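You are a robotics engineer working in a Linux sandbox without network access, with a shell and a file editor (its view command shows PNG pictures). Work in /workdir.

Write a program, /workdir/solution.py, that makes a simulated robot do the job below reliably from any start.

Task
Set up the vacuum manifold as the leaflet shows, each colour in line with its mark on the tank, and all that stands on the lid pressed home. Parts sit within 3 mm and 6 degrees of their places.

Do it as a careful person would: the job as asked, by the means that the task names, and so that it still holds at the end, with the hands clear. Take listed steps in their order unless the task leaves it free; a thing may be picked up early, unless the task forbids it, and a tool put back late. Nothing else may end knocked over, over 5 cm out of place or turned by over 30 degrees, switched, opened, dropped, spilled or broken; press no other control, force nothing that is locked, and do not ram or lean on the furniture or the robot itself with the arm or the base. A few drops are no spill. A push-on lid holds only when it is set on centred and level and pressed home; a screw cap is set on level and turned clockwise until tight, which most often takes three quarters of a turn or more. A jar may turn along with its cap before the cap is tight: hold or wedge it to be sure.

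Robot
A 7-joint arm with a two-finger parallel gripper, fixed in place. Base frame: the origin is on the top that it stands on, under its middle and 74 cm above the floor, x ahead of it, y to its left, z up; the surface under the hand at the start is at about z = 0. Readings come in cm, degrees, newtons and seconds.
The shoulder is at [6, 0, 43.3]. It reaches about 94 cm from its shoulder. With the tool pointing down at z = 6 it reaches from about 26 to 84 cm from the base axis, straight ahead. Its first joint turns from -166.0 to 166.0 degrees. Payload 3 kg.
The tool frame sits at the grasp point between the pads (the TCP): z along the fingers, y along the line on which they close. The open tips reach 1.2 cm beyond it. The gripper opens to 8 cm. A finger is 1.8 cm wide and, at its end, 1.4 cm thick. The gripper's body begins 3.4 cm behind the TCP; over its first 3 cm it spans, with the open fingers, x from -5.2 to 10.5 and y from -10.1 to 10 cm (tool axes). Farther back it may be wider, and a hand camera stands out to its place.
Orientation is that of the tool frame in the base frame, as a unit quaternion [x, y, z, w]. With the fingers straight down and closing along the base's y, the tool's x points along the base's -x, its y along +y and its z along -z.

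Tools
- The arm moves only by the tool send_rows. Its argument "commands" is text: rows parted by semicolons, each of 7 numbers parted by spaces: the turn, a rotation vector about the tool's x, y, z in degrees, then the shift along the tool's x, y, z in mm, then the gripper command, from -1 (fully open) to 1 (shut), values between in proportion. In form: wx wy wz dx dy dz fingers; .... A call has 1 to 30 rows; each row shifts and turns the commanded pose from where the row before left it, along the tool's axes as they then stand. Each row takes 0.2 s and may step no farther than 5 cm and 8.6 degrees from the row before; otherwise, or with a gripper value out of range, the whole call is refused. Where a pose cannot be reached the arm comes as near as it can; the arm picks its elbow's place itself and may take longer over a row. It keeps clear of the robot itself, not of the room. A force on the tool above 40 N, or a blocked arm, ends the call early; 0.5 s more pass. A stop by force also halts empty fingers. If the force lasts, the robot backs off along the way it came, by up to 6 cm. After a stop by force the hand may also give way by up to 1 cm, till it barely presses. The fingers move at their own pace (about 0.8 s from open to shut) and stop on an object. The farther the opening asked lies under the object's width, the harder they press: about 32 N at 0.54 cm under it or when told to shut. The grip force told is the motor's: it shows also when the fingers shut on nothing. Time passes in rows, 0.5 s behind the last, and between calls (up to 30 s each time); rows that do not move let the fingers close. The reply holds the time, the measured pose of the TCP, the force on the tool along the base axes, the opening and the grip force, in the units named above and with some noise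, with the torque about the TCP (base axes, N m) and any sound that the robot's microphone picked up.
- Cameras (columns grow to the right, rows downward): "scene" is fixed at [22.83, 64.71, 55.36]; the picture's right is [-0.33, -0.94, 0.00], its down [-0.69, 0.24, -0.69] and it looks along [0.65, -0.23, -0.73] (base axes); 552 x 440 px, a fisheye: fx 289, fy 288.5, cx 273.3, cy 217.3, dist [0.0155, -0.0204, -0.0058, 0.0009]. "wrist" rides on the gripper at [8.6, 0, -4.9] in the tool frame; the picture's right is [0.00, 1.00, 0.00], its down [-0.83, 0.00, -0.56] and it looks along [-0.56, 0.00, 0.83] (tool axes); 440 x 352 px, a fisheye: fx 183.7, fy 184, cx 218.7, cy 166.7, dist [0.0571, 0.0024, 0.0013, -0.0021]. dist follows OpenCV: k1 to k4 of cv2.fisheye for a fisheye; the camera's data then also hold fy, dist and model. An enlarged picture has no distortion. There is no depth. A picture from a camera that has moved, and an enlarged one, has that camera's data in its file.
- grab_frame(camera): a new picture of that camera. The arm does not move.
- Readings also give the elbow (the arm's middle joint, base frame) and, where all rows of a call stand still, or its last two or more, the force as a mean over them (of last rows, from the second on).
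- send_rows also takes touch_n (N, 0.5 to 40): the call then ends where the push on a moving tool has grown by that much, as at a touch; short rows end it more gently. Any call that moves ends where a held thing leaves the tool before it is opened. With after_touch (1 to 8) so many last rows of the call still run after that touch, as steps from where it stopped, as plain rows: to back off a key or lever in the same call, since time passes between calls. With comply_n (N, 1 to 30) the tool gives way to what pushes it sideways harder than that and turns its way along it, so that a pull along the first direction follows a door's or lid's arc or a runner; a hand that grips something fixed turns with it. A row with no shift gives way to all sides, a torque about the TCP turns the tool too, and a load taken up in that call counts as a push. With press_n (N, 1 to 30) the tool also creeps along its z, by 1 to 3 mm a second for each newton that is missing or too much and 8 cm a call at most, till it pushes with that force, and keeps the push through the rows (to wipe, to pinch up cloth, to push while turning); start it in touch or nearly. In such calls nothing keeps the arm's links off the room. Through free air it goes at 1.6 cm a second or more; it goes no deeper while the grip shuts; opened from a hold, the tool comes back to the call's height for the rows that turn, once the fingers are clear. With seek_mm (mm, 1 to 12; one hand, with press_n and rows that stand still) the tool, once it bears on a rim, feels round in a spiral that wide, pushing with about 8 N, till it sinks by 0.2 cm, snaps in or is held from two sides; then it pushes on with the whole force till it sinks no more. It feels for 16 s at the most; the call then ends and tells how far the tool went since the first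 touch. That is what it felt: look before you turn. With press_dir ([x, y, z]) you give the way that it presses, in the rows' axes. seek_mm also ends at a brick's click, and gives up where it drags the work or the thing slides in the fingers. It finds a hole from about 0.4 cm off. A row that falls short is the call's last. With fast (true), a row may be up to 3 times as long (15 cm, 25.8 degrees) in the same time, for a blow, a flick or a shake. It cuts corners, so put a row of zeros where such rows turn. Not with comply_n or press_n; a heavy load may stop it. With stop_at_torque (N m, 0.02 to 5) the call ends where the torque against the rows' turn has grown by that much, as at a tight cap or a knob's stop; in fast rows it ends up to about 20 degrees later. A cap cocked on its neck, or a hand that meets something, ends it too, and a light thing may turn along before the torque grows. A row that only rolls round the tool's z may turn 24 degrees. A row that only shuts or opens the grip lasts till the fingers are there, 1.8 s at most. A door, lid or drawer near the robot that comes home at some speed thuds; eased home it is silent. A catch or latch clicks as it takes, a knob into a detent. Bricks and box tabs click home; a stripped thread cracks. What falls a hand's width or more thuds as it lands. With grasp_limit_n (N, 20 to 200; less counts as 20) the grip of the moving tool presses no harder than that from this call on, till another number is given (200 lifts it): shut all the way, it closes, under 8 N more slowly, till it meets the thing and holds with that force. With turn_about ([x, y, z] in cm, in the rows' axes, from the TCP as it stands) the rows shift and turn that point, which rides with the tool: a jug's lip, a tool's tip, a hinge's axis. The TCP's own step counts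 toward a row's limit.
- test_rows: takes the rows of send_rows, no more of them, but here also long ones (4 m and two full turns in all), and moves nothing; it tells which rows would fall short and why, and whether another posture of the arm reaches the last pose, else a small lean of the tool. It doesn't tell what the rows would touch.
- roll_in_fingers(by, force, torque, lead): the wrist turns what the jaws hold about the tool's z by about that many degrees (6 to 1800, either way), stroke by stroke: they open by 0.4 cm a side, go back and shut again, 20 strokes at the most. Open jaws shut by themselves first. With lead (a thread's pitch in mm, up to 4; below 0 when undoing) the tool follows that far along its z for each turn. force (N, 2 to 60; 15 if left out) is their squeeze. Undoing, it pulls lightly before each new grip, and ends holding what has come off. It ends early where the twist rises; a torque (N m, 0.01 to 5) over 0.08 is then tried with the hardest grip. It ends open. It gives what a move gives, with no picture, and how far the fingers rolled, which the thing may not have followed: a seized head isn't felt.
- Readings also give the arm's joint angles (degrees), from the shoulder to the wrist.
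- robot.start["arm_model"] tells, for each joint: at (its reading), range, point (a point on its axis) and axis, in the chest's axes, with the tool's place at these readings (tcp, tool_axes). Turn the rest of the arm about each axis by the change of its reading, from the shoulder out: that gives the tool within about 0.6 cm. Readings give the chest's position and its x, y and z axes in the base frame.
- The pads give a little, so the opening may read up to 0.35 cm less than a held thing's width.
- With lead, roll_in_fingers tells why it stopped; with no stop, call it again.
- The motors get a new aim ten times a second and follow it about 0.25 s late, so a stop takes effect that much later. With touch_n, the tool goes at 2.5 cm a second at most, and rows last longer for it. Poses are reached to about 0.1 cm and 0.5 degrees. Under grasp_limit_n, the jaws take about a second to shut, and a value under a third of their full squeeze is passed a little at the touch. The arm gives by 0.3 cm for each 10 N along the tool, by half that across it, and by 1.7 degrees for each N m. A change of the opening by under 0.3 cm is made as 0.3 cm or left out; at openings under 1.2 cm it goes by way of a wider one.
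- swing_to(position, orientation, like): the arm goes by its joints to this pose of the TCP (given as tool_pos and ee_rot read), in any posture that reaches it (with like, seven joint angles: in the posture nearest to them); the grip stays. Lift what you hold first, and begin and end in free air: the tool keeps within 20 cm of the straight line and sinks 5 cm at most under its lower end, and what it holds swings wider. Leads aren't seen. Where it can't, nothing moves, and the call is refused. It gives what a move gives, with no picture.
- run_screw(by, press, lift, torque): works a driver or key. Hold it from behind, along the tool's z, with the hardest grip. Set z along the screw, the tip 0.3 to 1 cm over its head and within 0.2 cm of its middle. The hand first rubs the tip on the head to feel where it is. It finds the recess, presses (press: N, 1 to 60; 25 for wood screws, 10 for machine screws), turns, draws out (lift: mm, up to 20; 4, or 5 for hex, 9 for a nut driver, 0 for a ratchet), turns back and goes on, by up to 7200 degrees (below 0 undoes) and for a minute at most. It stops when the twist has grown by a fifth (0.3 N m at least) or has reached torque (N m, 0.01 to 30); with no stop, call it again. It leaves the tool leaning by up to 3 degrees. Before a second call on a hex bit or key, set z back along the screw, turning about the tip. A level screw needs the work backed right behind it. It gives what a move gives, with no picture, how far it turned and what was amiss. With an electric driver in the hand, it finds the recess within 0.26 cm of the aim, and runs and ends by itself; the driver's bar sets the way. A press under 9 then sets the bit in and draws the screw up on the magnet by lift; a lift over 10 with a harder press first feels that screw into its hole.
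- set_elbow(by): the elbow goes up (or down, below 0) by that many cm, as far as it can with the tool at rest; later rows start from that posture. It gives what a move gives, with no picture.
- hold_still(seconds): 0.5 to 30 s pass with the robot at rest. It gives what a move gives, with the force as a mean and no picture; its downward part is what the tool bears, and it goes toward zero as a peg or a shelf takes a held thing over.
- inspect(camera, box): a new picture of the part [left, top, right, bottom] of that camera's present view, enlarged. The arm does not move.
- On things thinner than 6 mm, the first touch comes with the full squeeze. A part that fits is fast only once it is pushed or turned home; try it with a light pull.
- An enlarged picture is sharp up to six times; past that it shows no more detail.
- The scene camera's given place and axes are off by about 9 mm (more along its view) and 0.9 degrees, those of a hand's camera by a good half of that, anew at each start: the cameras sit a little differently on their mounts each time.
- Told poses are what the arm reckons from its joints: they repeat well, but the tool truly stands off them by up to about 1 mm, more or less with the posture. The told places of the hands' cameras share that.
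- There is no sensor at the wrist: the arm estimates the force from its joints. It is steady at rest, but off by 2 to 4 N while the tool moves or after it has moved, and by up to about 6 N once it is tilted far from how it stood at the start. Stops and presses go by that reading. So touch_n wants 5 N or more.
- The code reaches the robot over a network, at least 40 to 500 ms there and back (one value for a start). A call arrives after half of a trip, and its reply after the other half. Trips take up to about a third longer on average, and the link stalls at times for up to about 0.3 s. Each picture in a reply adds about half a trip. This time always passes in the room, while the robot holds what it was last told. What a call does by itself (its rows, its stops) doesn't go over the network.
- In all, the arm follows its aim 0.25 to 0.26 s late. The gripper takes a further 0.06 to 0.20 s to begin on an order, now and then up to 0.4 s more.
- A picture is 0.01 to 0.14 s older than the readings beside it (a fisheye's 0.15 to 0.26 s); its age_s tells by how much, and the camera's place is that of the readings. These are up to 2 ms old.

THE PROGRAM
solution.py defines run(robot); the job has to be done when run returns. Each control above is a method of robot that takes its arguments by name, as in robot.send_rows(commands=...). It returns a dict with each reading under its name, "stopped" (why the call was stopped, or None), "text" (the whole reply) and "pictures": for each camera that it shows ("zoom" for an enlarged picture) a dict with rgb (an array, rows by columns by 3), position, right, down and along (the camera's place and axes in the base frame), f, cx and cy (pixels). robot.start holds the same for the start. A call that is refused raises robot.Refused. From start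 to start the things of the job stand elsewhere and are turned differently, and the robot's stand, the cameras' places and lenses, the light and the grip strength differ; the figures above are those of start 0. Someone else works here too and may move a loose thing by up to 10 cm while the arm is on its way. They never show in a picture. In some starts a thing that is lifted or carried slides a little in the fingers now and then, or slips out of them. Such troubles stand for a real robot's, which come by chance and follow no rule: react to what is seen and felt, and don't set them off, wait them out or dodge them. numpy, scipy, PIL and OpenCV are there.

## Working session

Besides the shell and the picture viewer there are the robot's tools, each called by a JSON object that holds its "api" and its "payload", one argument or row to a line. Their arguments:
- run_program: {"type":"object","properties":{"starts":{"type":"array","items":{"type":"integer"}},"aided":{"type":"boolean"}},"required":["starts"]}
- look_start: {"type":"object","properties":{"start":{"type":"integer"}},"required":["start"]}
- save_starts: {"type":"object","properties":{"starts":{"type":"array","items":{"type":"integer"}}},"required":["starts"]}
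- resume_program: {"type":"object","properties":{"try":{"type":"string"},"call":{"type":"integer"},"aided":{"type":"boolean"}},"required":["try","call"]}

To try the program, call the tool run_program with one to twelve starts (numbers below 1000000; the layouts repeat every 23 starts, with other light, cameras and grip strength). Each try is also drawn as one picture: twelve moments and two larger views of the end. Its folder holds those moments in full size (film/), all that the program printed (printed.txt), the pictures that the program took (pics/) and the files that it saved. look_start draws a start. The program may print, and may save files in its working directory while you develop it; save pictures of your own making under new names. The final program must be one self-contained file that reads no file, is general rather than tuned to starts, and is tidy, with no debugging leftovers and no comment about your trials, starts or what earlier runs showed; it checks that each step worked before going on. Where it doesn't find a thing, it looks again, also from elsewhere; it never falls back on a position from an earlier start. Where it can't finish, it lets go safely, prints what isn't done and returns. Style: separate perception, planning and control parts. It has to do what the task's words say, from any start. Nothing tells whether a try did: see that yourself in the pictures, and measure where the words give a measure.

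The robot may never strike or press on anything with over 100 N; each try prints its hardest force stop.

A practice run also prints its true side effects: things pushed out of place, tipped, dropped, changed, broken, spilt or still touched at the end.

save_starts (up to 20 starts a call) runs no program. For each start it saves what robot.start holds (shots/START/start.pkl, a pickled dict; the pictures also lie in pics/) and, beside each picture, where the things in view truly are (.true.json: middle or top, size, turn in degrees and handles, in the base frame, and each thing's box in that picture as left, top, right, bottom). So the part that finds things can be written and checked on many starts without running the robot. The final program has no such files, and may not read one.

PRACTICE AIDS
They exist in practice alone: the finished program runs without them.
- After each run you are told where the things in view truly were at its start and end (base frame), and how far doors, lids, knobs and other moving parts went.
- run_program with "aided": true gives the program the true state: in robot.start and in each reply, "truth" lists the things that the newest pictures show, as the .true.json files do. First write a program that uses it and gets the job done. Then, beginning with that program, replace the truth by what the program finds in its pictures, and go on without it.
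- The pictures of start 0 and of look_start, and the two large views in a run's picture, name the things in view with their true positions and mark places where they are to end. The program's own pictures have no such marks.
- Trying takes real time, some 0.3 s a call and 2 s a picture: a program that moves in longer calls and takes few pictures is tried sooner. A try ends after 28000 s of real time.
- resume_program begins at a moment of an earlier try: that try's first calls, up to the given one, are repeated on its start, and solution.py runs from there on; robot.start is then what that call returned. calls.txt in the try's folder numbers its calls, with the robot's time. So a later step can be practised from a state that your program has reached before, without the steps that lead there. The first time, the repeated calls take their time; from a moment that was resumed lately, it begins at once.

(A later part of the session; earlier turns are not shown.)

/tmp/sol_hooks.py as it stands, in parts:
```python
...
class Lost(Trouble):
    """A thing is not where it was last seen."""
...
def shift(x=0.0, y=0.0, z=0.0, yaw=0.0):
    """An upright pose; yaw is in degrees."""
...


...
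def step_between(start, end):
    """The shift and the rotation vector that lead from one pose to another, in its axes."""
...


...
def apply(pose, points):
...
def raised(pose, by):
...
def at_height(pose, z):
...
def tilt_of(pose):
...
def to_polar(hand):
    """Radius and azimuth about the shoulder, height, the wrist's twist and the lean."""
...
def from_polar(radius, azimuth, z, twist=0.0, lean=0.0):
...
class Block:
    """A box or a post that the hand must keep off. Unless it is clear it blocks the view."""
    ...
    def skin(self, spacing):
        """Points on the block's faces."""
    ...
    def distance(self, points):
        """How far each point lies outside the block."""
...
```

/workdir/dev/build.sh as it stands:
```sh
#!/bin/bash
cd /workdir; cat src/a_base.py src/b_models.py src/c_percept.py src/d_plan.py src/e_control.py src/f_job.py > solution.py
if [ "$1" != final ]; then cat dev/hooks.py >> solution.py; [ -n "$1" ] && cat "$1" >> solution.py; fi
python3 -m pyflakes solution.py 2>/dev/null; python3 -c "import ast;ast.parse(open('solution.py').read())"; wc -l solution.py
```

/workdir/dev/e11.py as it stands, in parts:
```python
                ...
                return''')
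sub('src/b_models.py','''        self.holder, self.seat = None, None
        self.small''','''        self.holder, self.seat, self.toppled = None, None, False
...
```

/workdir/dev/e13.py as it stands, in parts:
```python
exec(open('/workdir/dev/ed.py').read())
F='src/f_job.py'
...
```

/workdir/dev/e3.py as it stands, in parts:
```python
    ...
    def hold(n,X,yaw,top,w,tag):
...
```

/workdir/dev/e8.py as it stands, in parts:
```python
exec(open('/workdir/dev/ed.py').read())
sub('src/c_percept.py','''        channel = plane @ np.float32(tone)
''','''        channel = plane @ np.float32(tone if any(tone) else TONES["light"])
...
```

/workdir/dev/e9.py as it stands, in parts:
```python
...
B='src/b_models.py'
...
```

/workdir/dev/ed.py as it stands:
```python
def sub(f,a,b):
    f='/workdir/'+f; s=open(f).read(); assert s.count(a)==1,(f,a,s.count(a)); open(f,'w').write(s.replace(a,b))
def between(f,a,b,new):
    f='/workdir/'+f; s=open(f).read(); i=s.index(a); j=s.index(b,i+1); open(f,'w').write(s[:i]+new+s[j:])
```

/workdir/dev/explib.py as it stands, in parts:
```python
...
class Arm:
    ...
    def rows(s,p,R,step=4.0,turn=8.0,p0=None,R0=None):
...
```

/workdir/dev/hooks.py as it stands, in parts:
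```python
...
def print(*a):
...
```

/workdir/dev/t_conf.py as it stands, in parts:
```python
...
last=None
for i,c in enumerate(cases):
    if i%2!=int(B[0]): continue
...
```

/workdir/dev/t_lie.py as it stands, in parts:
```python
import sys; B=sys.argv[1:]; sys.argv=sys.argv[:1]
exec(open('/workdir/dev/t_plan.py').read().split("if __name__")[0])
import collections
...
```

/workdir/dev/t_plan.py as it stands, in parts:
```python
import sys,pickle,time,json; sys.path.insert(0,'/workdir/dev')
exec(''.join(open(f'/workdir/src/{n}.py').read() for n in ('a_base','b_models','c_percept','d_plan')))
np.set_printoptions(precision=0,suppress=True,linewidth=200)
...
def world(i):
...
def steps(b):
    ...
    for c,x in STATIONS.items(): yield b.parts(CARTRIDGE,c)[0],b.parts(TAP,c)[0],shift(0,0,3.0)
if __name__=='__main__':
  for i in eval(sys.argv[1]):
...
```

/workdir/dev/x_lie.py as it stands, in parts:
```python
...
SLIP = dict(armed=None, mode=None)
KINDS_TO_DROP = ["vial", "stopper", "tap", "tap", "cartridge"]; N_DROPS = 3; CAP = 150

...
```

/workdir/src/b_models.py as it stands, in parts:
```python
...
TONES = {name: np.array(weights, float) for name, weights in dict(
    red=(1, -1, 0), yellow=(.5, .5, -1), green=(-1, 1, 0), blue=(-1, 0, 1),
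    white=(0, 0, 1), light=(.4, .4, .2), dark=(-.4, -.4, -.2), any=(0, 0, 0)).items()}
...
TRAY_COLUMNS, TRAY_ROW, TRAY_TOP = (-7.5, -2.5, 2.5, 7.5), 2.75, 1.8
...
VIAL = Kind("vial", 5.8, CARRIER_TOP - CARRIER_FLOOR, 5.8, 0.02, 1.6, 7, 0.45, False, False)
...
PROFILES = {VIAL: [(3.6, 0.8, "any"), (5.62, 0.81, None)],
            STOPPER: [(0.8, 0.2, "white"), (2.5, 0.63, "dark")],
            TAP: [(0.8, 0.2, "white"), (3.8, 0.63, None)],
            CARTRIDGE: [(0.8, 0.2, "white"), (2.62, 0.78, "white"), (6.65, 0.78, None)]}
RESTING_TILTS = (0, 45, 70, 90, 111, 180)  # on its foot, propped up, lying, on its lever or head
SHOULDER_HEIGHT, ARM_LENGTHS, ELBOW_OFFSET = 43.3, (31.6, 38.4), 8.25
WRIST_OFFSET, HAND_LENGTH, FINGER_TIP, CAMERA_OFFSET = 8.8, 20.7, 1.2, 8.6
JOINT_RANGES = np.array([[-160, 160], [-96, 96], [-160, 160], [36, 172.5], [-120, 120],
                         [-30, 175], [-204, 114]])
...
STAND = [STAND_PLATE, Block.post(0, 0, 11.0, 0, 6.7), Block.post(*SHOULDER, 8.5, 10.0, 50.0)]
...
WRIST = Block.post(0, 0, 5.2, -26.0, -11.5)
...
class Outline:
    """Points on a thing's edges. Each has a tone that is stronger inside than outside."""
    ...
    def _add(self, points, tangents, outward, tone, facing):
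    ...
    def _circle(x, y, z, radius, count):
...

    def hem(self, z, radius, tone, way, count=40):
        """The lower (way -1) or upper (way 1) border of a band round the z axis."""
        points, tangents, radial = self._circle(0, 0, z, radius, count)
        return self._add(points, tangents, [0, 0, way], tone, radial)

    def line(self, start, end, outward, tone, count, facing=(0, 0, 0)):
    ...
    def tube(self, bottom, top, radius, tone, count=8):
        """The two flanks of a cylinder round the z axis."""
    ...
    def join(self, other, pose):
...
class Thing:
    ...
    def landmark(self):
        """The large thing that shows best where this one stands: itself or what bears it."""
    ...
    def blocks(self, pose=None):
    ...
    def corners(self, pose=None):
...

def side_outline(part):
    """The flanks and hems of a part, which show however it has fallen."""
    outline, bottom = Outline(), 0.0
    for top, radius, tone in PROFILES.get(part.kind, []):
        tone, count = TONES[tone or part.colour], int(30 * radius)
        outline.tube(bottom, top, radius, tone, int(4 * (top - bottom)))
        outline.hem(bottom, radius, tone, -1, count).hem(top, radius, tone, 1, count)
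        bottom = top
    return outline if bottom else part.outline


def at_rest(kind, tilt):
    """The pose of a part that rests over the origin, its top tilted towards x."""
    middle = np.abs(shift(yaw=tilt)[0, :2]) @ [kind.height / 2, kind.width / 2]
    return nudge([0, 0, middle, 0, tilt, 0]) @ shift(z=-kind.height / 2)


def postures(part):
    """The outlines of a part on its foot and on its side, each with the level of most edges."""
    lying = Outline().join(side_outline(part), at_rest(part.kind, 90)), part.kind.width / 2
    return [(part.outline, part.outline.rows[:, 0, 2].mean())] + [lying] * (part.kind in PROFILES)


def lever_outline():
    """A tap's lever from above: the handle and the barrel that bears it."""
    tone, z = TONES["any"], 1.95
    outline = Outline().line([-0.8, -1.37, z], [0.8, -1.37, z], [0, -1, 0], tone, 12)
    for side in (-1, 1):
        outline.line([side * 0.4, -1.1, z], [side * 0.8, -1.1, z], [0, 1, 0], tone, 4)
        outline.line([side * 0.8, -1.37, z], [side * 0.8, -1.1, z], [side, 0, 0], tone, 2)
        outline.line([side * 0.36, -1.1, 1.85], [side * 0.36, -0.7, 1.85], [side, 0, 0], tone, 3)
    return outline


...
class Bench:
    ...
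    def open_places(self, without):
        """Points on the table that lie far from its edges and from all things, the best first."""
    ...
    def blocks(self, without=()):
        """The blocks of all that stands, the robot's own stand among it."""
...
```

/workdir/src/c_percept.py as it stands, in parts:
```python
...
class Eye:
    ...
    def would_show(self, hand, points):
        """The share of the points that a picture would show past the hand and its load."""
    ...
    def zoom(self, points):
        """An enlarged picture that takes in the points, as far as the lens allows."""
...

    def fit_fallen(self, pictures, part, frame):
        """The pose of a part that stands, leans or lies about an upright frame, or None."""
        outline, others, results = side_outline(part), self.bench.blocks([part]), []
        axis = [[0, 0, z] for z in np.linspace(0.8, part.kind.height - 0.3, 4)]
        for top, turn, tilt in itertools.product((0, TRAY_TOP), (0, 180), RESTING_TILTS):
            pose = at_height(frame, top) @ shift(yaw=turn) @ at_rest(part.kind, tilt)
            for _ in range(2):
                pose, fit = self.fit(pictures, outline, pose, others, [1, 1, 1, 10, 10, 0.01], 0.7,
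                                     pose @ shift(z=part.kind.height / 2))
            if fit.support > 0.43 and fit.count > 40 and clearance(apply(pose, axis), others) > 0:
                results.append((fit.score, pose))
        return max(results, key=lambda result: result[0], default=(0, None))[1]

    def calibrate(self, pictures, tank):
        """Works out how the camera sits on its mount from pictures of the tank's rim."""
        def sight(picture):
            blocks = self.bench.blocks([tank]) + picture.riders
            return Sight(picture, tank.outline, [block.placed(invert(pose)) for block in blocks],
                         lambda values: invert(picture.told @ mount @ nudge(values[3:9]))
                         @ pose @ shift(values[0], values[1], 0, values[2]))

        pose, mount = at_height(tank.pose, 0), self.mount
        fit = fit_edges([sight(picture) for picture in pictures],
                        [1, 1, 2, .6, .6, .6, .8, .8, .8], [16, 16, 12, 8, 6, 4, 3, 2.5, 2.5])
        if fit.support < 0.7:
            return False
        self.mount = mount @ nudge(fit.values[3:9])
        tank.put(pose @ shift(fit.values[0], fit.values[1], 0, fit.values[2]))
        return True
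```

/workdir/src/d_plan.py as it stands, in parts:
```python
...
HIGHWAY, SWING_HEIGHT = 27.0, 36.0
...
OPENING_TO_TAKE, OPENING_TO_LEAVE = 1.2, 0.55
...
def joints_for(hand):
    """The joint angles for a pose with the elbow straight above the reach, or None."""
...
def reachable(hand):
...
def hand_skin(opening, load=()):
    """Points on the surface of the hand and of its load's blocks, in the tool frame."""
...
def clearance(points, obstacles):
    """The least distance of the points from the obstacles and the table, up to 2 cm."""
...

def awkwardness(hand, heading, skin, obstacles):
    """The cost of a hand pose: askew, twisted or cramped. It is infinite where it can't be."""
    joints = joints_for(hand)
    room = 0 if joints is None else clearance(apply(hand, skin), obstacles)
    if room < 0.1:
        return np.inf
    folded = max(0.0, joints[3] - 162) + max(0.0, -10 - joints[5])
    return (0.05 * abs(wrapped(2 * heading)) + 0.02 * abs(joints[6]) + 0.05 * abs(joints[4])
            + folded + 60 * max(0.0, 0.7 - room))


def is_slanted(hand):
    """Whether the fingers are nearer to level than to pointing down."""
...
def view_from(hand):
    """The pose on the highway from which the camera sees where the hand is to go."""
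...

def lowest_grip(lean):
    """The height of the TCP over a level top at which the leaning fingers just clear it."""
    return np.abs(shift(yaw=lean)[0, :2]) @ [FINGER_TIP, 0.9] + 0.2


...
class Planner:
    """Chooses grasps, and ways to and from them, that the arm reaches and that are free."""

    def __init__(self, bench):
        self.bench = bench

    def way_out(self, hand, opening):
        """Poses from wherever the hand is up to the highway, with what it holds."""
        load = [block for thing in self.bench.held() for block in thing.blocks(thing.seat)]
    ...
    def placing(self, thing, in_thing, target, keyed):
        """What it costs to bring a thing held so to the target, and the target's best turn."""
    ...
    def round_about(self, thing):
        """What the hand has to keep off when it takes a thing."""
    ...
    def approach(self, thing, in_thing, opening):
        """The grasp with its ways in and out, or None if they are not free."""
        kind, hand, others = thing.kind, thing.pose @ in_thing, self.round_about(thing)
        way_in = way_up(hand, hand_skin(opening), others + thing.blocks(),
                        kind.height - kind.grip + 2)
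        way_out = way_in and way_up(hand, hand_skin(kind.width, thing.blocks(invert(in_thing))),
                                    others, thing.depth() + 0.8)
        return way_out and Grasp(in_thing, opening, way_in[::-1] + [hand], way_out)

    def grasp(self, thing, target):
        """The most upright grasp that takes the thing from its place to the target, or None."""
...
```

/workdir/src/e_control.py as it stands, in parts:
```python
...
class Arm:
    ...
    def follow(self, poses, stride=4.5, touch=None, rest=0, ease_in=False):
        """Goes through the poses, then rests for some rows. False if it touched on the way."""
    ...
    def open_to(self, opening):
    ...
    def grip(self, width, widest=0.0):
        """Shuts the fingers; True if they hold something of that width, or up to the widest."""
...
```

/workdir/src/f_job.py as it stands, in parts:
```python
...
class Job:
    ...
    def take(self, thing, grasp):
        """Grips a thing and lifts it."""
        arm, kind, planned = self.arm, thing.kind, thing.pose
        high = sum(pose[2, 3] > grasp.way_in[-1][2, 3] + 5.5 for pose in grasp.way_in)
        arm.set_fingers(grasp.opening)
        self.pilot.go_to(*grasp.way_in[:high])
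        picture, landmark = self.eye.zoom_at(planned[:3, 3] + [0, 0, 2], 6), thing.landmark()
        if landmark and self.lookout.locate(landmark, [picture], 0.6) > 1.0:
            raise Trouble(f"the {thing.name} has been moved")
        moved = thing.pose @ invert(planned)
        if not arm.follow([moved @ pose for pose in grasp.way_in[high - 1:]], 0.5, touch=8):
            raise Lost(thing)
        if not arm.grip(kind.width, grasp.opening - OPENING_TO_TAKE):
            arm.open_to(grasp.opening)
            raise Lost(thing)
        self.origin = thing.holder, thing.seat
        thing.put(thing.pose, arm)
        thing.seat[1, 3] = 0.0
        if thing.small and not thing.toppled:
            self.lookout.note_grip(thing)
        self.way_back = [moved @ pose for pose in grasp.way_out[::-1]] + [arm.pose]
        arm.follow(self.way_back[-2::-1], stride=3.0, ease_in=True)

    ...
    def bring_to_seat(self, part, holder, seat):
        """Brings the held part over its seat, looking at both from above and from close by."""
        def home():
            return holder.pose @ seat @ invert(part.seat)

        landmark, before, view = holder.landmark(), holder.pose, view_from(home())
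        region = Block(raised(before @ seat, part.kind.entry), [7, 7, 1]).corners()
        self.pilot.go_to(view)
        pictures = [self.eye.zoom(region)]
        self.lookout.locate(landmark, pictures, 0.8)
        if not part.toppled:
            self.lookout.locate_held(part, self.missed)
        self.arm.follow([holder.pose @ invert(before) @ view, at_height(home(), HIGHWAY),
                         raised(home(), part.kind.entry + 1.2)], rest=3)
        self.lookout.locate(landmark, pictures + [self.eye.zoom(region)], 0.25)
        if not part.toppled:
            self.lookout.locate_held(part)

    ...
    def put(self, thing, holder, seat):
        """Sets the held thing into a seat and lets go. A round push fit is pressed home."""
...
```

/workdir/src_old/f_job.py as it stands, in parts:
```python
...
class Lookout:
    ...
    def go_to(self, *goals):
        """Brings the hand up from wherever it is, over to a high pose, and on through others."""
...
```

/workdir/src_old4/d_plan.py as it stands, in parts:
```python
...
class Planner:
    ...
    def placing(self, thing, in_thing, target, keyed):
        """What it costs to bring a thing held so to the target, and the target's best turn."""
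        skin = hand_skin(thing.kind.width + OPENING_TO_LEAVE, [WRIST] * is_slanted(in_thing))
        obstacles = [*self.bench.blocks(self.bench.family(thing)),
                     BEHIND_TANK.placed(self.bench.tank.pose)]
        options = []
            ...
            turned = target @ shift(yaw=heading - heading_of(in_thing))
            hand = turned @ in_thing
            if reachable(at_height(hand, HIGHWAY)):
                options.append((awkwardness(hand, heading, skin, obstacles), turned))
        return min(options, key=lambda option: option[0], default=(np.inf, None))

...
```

View /workdir/v/a.png

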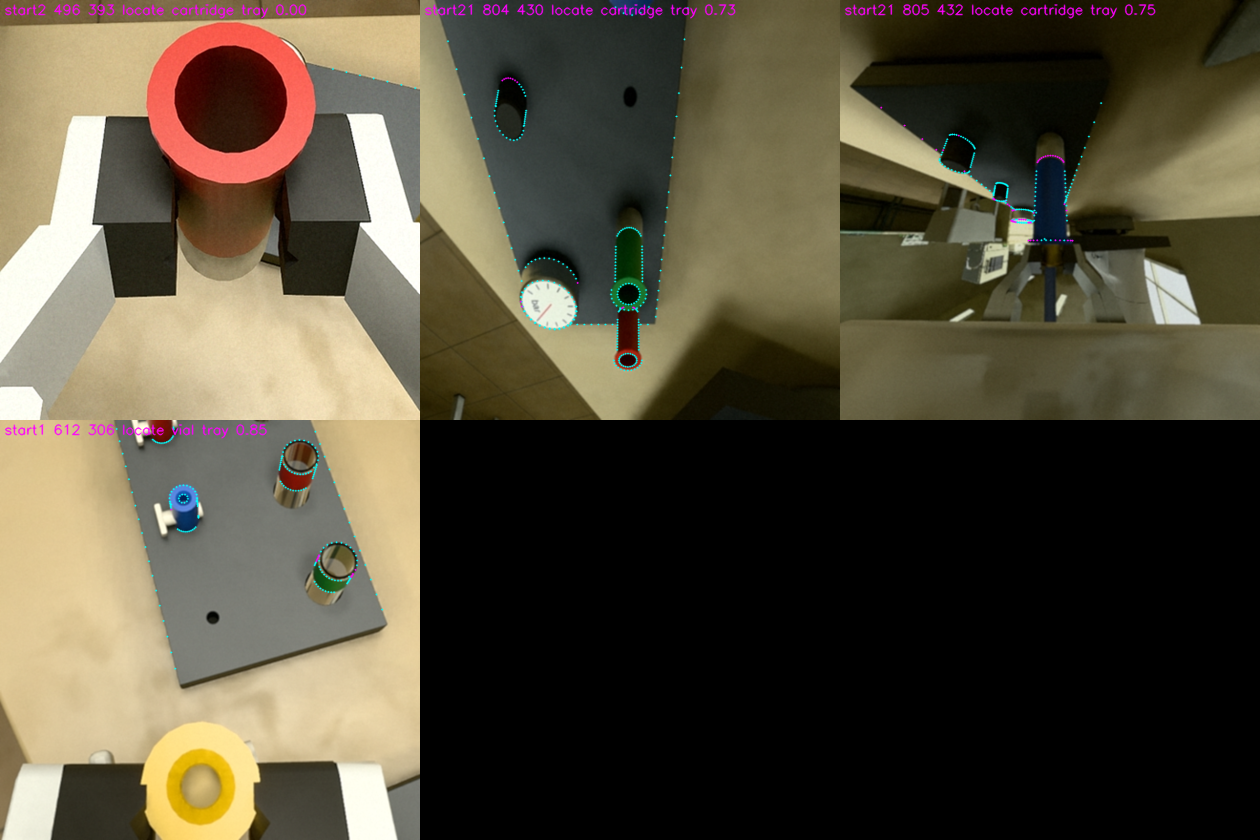

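```bash
cd /workdir; rm -rf src_old8; cp -r src src_old8; cat > /tmp/e.py <<'EOF'
exec(open('/workdir/dev/ed.py').read())
sub('src/b_models.py','''    def hem(self, z, radius, tone, way, count=40):
        """The lower (way -1) or upper (way 1) border of a band round the z axis."""
        points, tangents, radial = self._circle(0, 0, z, radius, count)
        return self._add(points, tangents, [0, 0, way], tone, radial)
''','''    def hem(self, z, radius, tone, way, count=40, far=False):
        """The near or far half of the lower (way -1) or upper (way 1) border of a band."""
        points, tangents, radial = self._circle(0, 0, z, radius, count)
        return self._add(points, tangents, [0, 0, way], tone, -radial if far else radial)
''')
between('src/b_models.py','def side_outline(part):','def at_rest(','''def fallen_outline(part, tilt):
    """The contour, seen from above, of a part that rests at such a tilt, however it is turned."""
    outline, bottom, solid = Outline(), 0.0, part.kind is not VIAL
    for top, radius, tone in PROFILES.get(part.kind, []):
        tone, count = TONES[tone or part.colour], int(30 * radius)
        outline.tube(bottom, top, radius, tone, int(4 * (top - bottom)))
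        outline.hem(bottom, radius, tone, -1, count, solid and tilt > 140)
        outline.hem(top, radius, tone, 1, count, solid and tilt < 40)
        bottom = top
    return outline if bottom else part.outline


''')
between('src/b_models.py','def postures(part):','def lever_outline(','''def postures(part):
    """The outlines of a part on its foot and on its side, each with the level of most edges."""
    options = [(part.outline, part.outline.rows[:, 0, 2].mean())]
    if part.kind in PROFILES:
        lying = Outline().join(fallen_outline(part, 90), at_rest(part.kind, 90))
        options.append((lying, part.kind.width / 2))
    return options


''')
between('src/c_percept.py','    def fit_fallen(','    def calibrate(','''    def fit_fallen(self, pictures, part, frame):
        """The pose of a part that stands, leans or lies about an upright frame, or None."""
        others, results = self.bench.blocks([part]), []
        axis = [[0, 0, z] for z in np.linspace(0.8, part.kind.height - 0.3, 4)]
        for top, turn, tilt in itertools.product((0, TRAY_TOP), (0, 180), RESTING_TILTS):
            pose = at_height(frame, top) @ shift(yaw=turn) @ at_rest(part.kind, tilt)
            for _ in range(2):
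                pose, fit = self.fit(pictures, fallen_outline(part, tilt_of(pose)), pose,
                                     others + part.blocks(pose)[:1], [1, 1, 1, 10, 10, 0.01], 0.7,
                                     pose @ shift(z=part.kind.height / 2))
            if fit.support > 0.43 and fit.count > 40 and clearance(apply(pose, axis), others) > 0:
                results.append((fit.score, pose))
        return max(results, key=lambda result: result[0], default=(0, None))[1]

''')
EOF
python3 /tmp/e.py; grep -n side_outline src/*.py; export OMP_NUM_THREADS=1 OPENBLAS_NUM_THREADS=1; sed -i 's/^for i,c in enumerate(cases):/for i,c in enumerate(cases):\n    if "hard" in B and not any(t["tilt"]<30 or t["tilt"]>100 for t in c["truth"] if np.linalg.norm(t["centre"][:2]-c["frame"][:2,3])<2.5): continue/' dev/t_conf.py; time python3 dev/t_conf.py 5 new;  (timeout 500 python3 dev/t_conf.py 0 > /tmp/c0.txt 2>&1 & timeout 500 python3 dev/t_conf.py 1 > /tmp/c1.txt 2>&1; wait); cat /tmp/c0.txt /tmp/c1.txt | grep -v " ok$" | cut -c1-200; cat /tmp/c0.txt /tmp/c1.txt | wc -l
```

```text
245
245
8 032_start18 107 confirm blue vial WRONG tilt 10/0 err [-0.07  0.12 -1.67]
18 /032_start9 91 confirm yellow vial MISS 0
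32 034_start18 325 confirm stopper FALSE? tilt 89 [ 45.86 -19.16   2.68]
134 /034_start4 886 confirm blue cartridge FALSE? tilt 91 [50.87 33.29  2.18]
206 /035_start2 116 fit_fallen stopper FALSE? tilt 89 [ 79.33 -13.98   0.77]
245
17 /032_start9 84 confirm yellow vial MISS 0
19 /032_start9 103 confirm yellow vial WRONG tilt 11/0 err [-0.19  0.18 -1.36]
29 034_start18 178 confirm blue vial FALSE? tilt 91 [ 69.97 -37.95   2.02]
33 034_start18 354 confirm stopper FALSE? tilt 89 [ 63.   -51.22   0.81]
65 /034_start2 667 confirm green tap WRONG tilt 69/111 err [ 0.82 -0.04 -0.2 ]
139 /034_start9 189 confirm stopper MISS 180
141 /034_start9 338 confirm stopper FALSE? tilt 179 [46.93 16.76  2.73]
205 /035_start2 90 fit_fallen stopper FALSE? tilt 133 [43.23  3.98  2.37]
207 /035_start2 142 fit_fallen stopper FALSE? tilt 88 [ 78.99 -13.34   0.76]
233 /035_start4 153 fit_fallen stopper FALSE? tilt 90 [27.28 28.85  2.63]
247
real	0m8.060s
user	0m4.769s
sys	0m2.330s
```

```bash
cd /workdir; diff <(cat src_old8/*.py) <(cat src/*.py) | head -80; grep -n "view_from\|WRIST\b\|is_slanted" src/*.py
```

```text
253,254c253,254
<     def hem(self, z, radius, tone, way, count=40):
<         """The lower (way -1) or upper (way 1) border of a band round the z axis."""
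---
>     def hem(self, z, radius, tone, way, count=40, far=False):
>         """The near or far half of the lower (way -1) or upper (way 1) border of a band."""
256c256
<         return self._add(points, tangents, [0, 0, way], tone, radial)
---
>         return self._add(points, tangents, [0, 0, way], tone, -radial if far else radial)
430,432c430,432
< def side_outline(part):
<     """The flanks and hems of a part, which show however it has fallen."""
<     outline, bottom = Outline(), 0.0
---
> def fallen_outline(part, tilt):
>     """The contour, seen from above, of a part that rests at such a tilt, however it is turned."""
>     outline, bottom, solid = Outline(), 0.0, part.kind is not VIAL
436c436,437
<         outline.hem(bottom, radius, tone, -1, count).hem(top, radius, tone, 1, count)
---
>         outline.hem(bottom, radius, tone, -1, count, solid and tilt > 140)
>         outline.hem(top, radius, tone, 1, count, solid and tilt < 40)
449,450c450,454
<     lying = Outline().join(side_outline(part), at_rest(part.kind, 90)), part.kind.width / 2
<     return [(part.outline, part.outline.rows[:, 0, 2].mean())] + [lying] * (part.kind in PROFILES)
---
>     options = [(part.outline, part.outline.rows[:, 0, 2].mean())]
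>     if part.kind in PROFILES:
>         lying = Outline().join(fallen_outline(part, 90), at_rest(part.kind, 90))
>         options.append((lying, part.kind.width / 2))
>     return options
839c843
<         outline, others, results = side_outline(part), self.bench.blocks([part]), []
---
>         others, results = self.bench.blocks([part]), []
844c848,849
<                 pose, fit = self.fit(pictures, outline, pose, others, [1, 1, 1, 10, 10, 0.01], 0.7,
---
>                 pose, fit = self.fit(pictures, fallen_outline(part, tilt_of(pose)), pose,
>                                      others + part.blocks(pose)[:1], [1, 1, 1, 10, 10, 0.01], 0.7,
src/b_models.py:44:WRIST = Block.post(0, 0, 5.2, -26.0, -11.5)
src/d_plan.py:150:def is_slanted(hand):
src/d_plan.py:155:def view_from(hand):
src/d_plan.py:157:    return at_height(hand @ shift(z=-8 * is_slanted(hand)), HIGHWAY)
src/d_plan.py:228:        skin = hand_skin(thing.kind.width + OPENING_TO_LEAVE, [WRIST] * is_slanted(in_thing))
src/d_plan.py:235:            if reachable(at_height(hand, HIGHWAY)) and reachable(view_from(hand)):
src/d_plan.py:259:        skin = hand_skin(thing.kind.width + OPENING_TO_TAKE, [WRIST] * thing.toppled)
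src/d_plan.py:299:        skin, others = hand_skin(part.kind.width + OPENING_TO_TAKE, [WRIST]), self.round_about(part)
src/d_plan.py:315:            skin = hand_skin(opening, [WRIST])
src/d_plan.py:323:                if awkwardness(end, 0, skin, others) < np.inf and reachable(view_from(end)):
src/e_control.py:81:        cramped = (is_slanted(self.aim) or is_slanted(goals[0])) and not all(map(reachable, onward))
src/f_job.py:259:    def prefer_view_from_above(self):
src/f_job.py:383:        self.pilot.go_to(view_from(end), raised(end, 2))
src/f_job.py:417:            lookout.prefer_view_from_above()
src/f_job.py:427:        landmark, before, view = holder.landmark(), holder.pose, view_from(home())
```

```bash
cd /workdir; cat > /tmp/t.py <<'EOF'
import sys; sys.argv=sys.argv[:1]
exec(open('/workdir/dev/t_plan.py').read().split("if __name__")[0])
np.set_printoptions(precision=1,suppress=True)
b=world(2)
for th,h,seat in list(steps(b))[:9]: th.put(h.pose@seat,h)
hand=from_polar(72.76,-9.63,4.72,-9.19,29.51); J=joints_for(hand); print(J,hand[:3,3])
t=np.radians(J[6]); w=apply(hand,[WRIST_OFFSET*np.cos(t),-WRIST_OFFSET*np.sin(t),-HAND_LENGTH]); print(w)
p,a=np.radians([J[1]+J[3],J[0]]); f=np.array([np.sin(p)*np.cos(a),np.sin(p)*np.sin(a),np.cos(p)])
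for s in (0,4,8,12,16,20): print(s,w-s*f,min(bl.distance((w-s*f)[None]).min() for bl in b.blocks()[3:]))
EOF
python3 /tmp/t.py
```

```text
[ -3.9  63.8   0.   85.6  63.    2.  -66. ] [ 77.7 -12.2   4.7]
[64.5 -4.  21. ]
0 [64.5 -4.  21. ] 12.549399752838884
4 [62.5 -3.9 24.4] 15.126086465824248
8 [60.4 -3.8 27.9] 17.34896526539262
12 [58.4 -3.6 31.3] 19.55764413546079
16 [56.4 -3.5 34.7] 22.24721074107675
20 [54.3 -3.3 38.2] 25.259611197411036
```

```bash
cd /workdir; export OMP_NUM_THREADS=1 OPENBLAS_NUM_THREADS=1; cat > dev/t_plan2.py <<'EOF'
import sys; B=sys.argv[1:]; sys.argv=sys.argv[:1]
exec(open('/workdir/dev/t_plan.py').read().split("if __name__")[0].replace('/workdir/src/','/workdir/%s/'%B[0]))
np.set_printoptions(precision=1,suppress=True,linewidth=200)
for i in range(23):
    b=world(i); P=Planner(b)
    for th,h,seat in steps(b):
        tg=h.pose@seat; g=P.grasp(th,tg)
        if g: c,tg=P.placing(th,g.hand,tg,th.kind.keyed); tg=h.pose@seat if tg is None else tg
        print(i,th.name,g and (to_polar(th.pose@g.hand),to_polar(tg@g.hand)),flush=True)
        th.put(tg,h)
EOF
cat > /tmp/e.py <<'EOF'
exec(open('/workdir/dev/ed.py').read())
sub('src/b_models.py','''WRIST_OFFSET, HAND_LENGTH, FINGER_TIP, CAMERA_OFFSET = 8.8, 20.7, 1.2, 8.6
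''','''WRIST_OFFSET, WRIST_RADIUS, HAND_LENGTH = 8.8, 6.8, 20.7
FINGER_TIP, CAMERA_OFFSET = 1.2, 8.6
''')
sub('src/b_models.py','WRIST = Block.post','HAND_NECK = Block.post')
s=open('/workdir/src/d_plan.py').read().replace('[WRIST]','[HAND_NECK]'); open('/workdir/src/d_plan.py','w').write(s)
sub('src/d_plan.py','''def awkwardness(hand, heading, skin, obstacles):
    """The cost of a hand pose: askew, twisted or cramped. It is infinite where it can't be."""
    joints = joints_for(hand)
    room = 0 if joints is None else clearance(apply(hand, skin), obstacles)
    if room < 0.1:
        return np.inf
''','''def wrist_is_free(hand, joints, obstacles):
    """Whether the wrist keeps off the things. If nearly straight, it may lie any way round."""
    turns = joints[6] + np.arange(0, 360, 30 if abs(joints[5]) < 20 else 360)
    points = np.array([apply(hand @ shift(yaw=-turn), [WRIST_OFFSET, 0, -HAND_LENGTH])
                       for turn in turns])
    return points[:, 2].min() > WRIST_RADIUS and all(
        block in STAND or block.distance(points).min() > WRIST_RADIUS for block in obstacles)


def awkwardness(hand, heading, skin, obstacles):
    """The cost of a hand pose: askew, twisted or cramped. It is infinite where it can't be."""
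    joints = joints_for(hand)
    room = 0 if joints is None else clearance(apply(hand, skin), obstacles)
    if room < 0.1 or tilt_of(hand) < 165 and not wrist_is_free(hand, joints, obstacles):
        return np.inf
''')
between('src/d_plan.py','def view_from(hand):','def lowest_grip','''def views_for(hand):
    """Poses on the highway from which the camera may see where the hand is to go."""
    steps = itertools.product((0, -8, 8), (0, -8, -16)) if is_slanted(hand) else [(0, 0)]
    return [at_height(hand @ shift(0, aside, back), HIGHWAY) for aside, back in steps]


''')
sub('src/d_plan.py','''            if reachable(at_height(hand, HIGHWAY)) and reachable(view_from(hand)):
''','''            if reachable(at_height(hand, HIGHWAY)):
''')
sub('src/d_plan.py','''                if awkwardness(end, 0, skin, others) < np.inf and reachable(view_from(end)):
''','''                if awkwardness(end, 0, skin, others) < np.inf and reachable(at_height(end, HIGHWAY)):
''')
sub('src/f_job.py','self.pilot.go_to(view_from(end), raised(end, 2))','self.pilot.go_to(at_height(end, HIGHWAY), raised(end, 2))')
sub('src/f_job.py','''        landmark, before, view = holder.landmark(), holder.pose, view_from(home())
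        region = Block(raised(before @ seat, part.kind.entry), [7, 7, 1]).corners()
        self.pilot.go_to(view)
''','''        landmark, before = holder.landmark(), holder.pose
        region = Block(raised(before @ seat, part.kind.entry), [7, 7, 1]).skin(2.0)
        view = max(views_for(home()),
                   key=lambda view: reachable(view) * self.eye.would_show(view, region))
        self.pilot.go_to(view)
''')
sub('src/d_plan.py','''    def __init__(self, bench):
        self.bench = bench

    def way_out''','''    def __init__(self, bench):
        self.bench = bench
        self.barred = []  # poses at which the hand has failed to take a toppled part

    def way_out''')
sub('src/d_plan.py','''        kind, hand, others = thing.kind, thing.pose @ in_thing, self.round_about(thing)
        way_in =''','''        kind, hand, others = thing.kind, thing.pose @ in_thing, self.round_about(thing)
        if any((np.abs(step_between(old, hand)) < [1, 1, 1, 20, 20, 20]).all()
               for old in self.barred):
            return None
        way_in =''')
sub('src/f_job.py','''        if not arm.follow([moved @ pose for pose in grasp.way_in[high - 1:]], 0.5, touch=8):
            raise Lost(thing)
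        if not arm.grip(kind.width, grasp.opening - OPENING_TO_TAKE):
            arm.open_to(grasp.opening)
            raise Lost(thing)
''','''        if not (arm.follow([moved @ pose for pose in grasp.way_in[high - 1:]], 0.5, touch=8)
                and arm.grip(kind.width, grasp.opening - OPENING_TO_TAKE)):
            arm.open_to(grasp.opening)
            if thing.toppled:
                self.planner.barred.append(grasp.way_in[-1])
            raise Lost(thing)
''')
EOF
python3 /tmp/e.py; awk 'length>100{print FILENAME": "FNR}' src/*.py
(timeout 560 python3 dev/t_plan2.py src > /tmp/p1.txt 2>&1 & timeout 560 python3 dev/t_plan2.py src_old8 > /tmp/p0.txt 2>&1; wait); wc -l /tmp/p0.txt /tmp/p1.txt; diff /tmp/p0.txt /tmp/p1.txt; grep None /tmp/p1.txt
```

```text
src/d_plan.py: 313
src/d_plan.py: 337
  391 /tmp/p0.txt
  391 /tmp/p1.txt
  782 total
```

```bash
cd /workdir; export OMP_NUM_THREADS=1 OPENBLAS_NUM_THREADS=1; cat > /tmp/e.py <<'EOF'
exec(open('/workdir/dev/ed.py').read())
sub('src/f_job.py','''        region = Block(raised(before @ seat, part.kind.entry), [7, 7, 1]).skin(2.0)
        view = max(views_for(home()),
                   key=lambda view: reachable(view) * self.eye.would_show(view, region))
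        self.pilot.go_to(view)
        pictures = [self.eye.zoom(region)]
''','''        region = Block(raised(before @ seat, part.kind.entry), [7, 7, 1])
        view = max(views_for(home()),
                   key=lambda view: reachable(view) * self.eye.would_show(view, region.skin(2.0)))
        self.pilot.go_to(view)
        pictures = [self.eye.zoom(region.corners())]
''')
sub('src/f_job.py','pictures + [self.eye.zoom(region)], 0.25)','pictures + [self.eye.zoom(region.corners())], 0.25)')
sub('src/d_plan.py','''        skin, others = hand_skin(part.kind.width + OPENING_TO_TAKE, [HAND_NECK]), self.round_about(part)
        holds = [hold for hold in holds if clearance(apply(hold[1], skin), []) > 0.15]
        places = self.bench.open_places([part])[:16]
''','''        skin = hand_skin(part.kind.width + OPENING_TO_TAKE, [HAND_NECK])
        holds = [hold for hold in holds if clearance(apply(hold[1], skin), []) > 0.15]
        places, others = self.bench.open_places([part])[:16], self.round_about(part)
''')
sub('src/d_plan.py','''                if awkwardness(end, 0, skin, others) < np.inf and reachable(at_height(end, HIGHWAY)):
''','''                free = awkwardness(end, 0, skin, others) < np.inf
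                if free and reachable(at_height(end, HIGHWAY)):
''')
EOF
python3 /tmp/e.py; awk 'length>100{print FILENAME": "FNR}' src/*.py
(timeout 560 python3 dev/t_lie.py "range(0,23,4)" 1 0.5 v > /tmp/l1.txt 2>&1 &  timeout 560 python3 dev/t_lie.py "range(2,23,4)" 2 0.5 v > /tmp/l2.txt 2>&1; wait); cat /tmp/l1.txt /tmp/l2.txt | grep "^[0-9]" | awk '{k=$2; if ($2!="stopper") {k=$3; t=$4; a=$5; b=$6} else {t=$3; a=$4; b=$5}; r=(a ~ /nospot/)? b : a; print k,t,r}' | sort | uniq -c; grep -h "nopick\|bad" /tmp/l1.txt /tmp/l2.txt | cut -c1-150
```

```text
     12 cartridge 90 home:direct
      2 cartridge 90 home:nopick
     14 cartridge 90 home:relay
      3 stopper 180 seat:nopick
      2 stopper 180 seat:relay
      7 stopper 90 seat:relay
      1 tap 111 home:direct
      1 tap 111 seat:direct
      1 tap 111 seat:nospot
      3 tap 111 seat:relay
      5 tap 180 home:nopick
     10 tap 180 home:relay
      3 tap 90 home:direct
      5 tap 90 home:relay
      4 vial 90 home:direct
      1 vial 90 home:nopick
     15 vial 90 home:relay
4 stopper 180 home:nospot seat:nopick  r 36 on [ 12. -18.   3.]  26s
4 green tap 180 home:nopick seat:nopick  r 80 off [-31.  -9.   2.]  20s
12 blue cartridge 90 home:nopick seat:nopick  r 46 off [10. -7.  1.]  16s
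16 green tap 180 home:nopick seat:nopick  r 89 off [-35. -18.   2.]  10s
20 red vial 90 home:nopick seat:nospot  r 67 off [-14.  -6.   1.]  12s
20 stopper 180 home:nospot seat:nopick  r 44 off [ 12. -21.   1.]  11s
20 stopper 180 home:nospot seat:nopick  r 39 off [12. -6.  1.]  13s
     home:nopick seat:nopick  1
     home:nospot seat:nopick  3
     home:nopick seat:nopick  2
     home:nopick seat:nospot  1
2 red tap 180 home:nopick seat:relay  r 55 on [ -9. -14.   4.]  phi 0 lean -30 op 4.6 [seat lean 45 r 71] 15s
2 blue tap 180 home:nopick seat:relay  r 50 off [-4. -8.  2.]  phi 75 lean -30 op 4.3 [seat lean 45 r 71] 13s
14 green tap 180 home:nopick seat:nopick  r 82 on [-31. -17.   4.]  13s
18 yellow tap 180 home:relay seat:nopick  r 57 off [  0. -24.   2.]  phi -75 lean 30 op 4.6 [home lean 60 r 76] 13s
18 yellow cartridge 90 home:nopick seat:nopick  r 44 off [12. -7.  1.]  15s
     home:nopick seat:nopick  1
     home:nopick seat:nopick  1
     home:nopick seat:relay  2
     home:relay seat:nopick  1
```

```bash
cd /workdir; sed -i 's/CAP = 150/CAP = 210/' dev/x_lie.py; dev/build.sh dev/x_lie.py
```

```text
2276 solution.py
```

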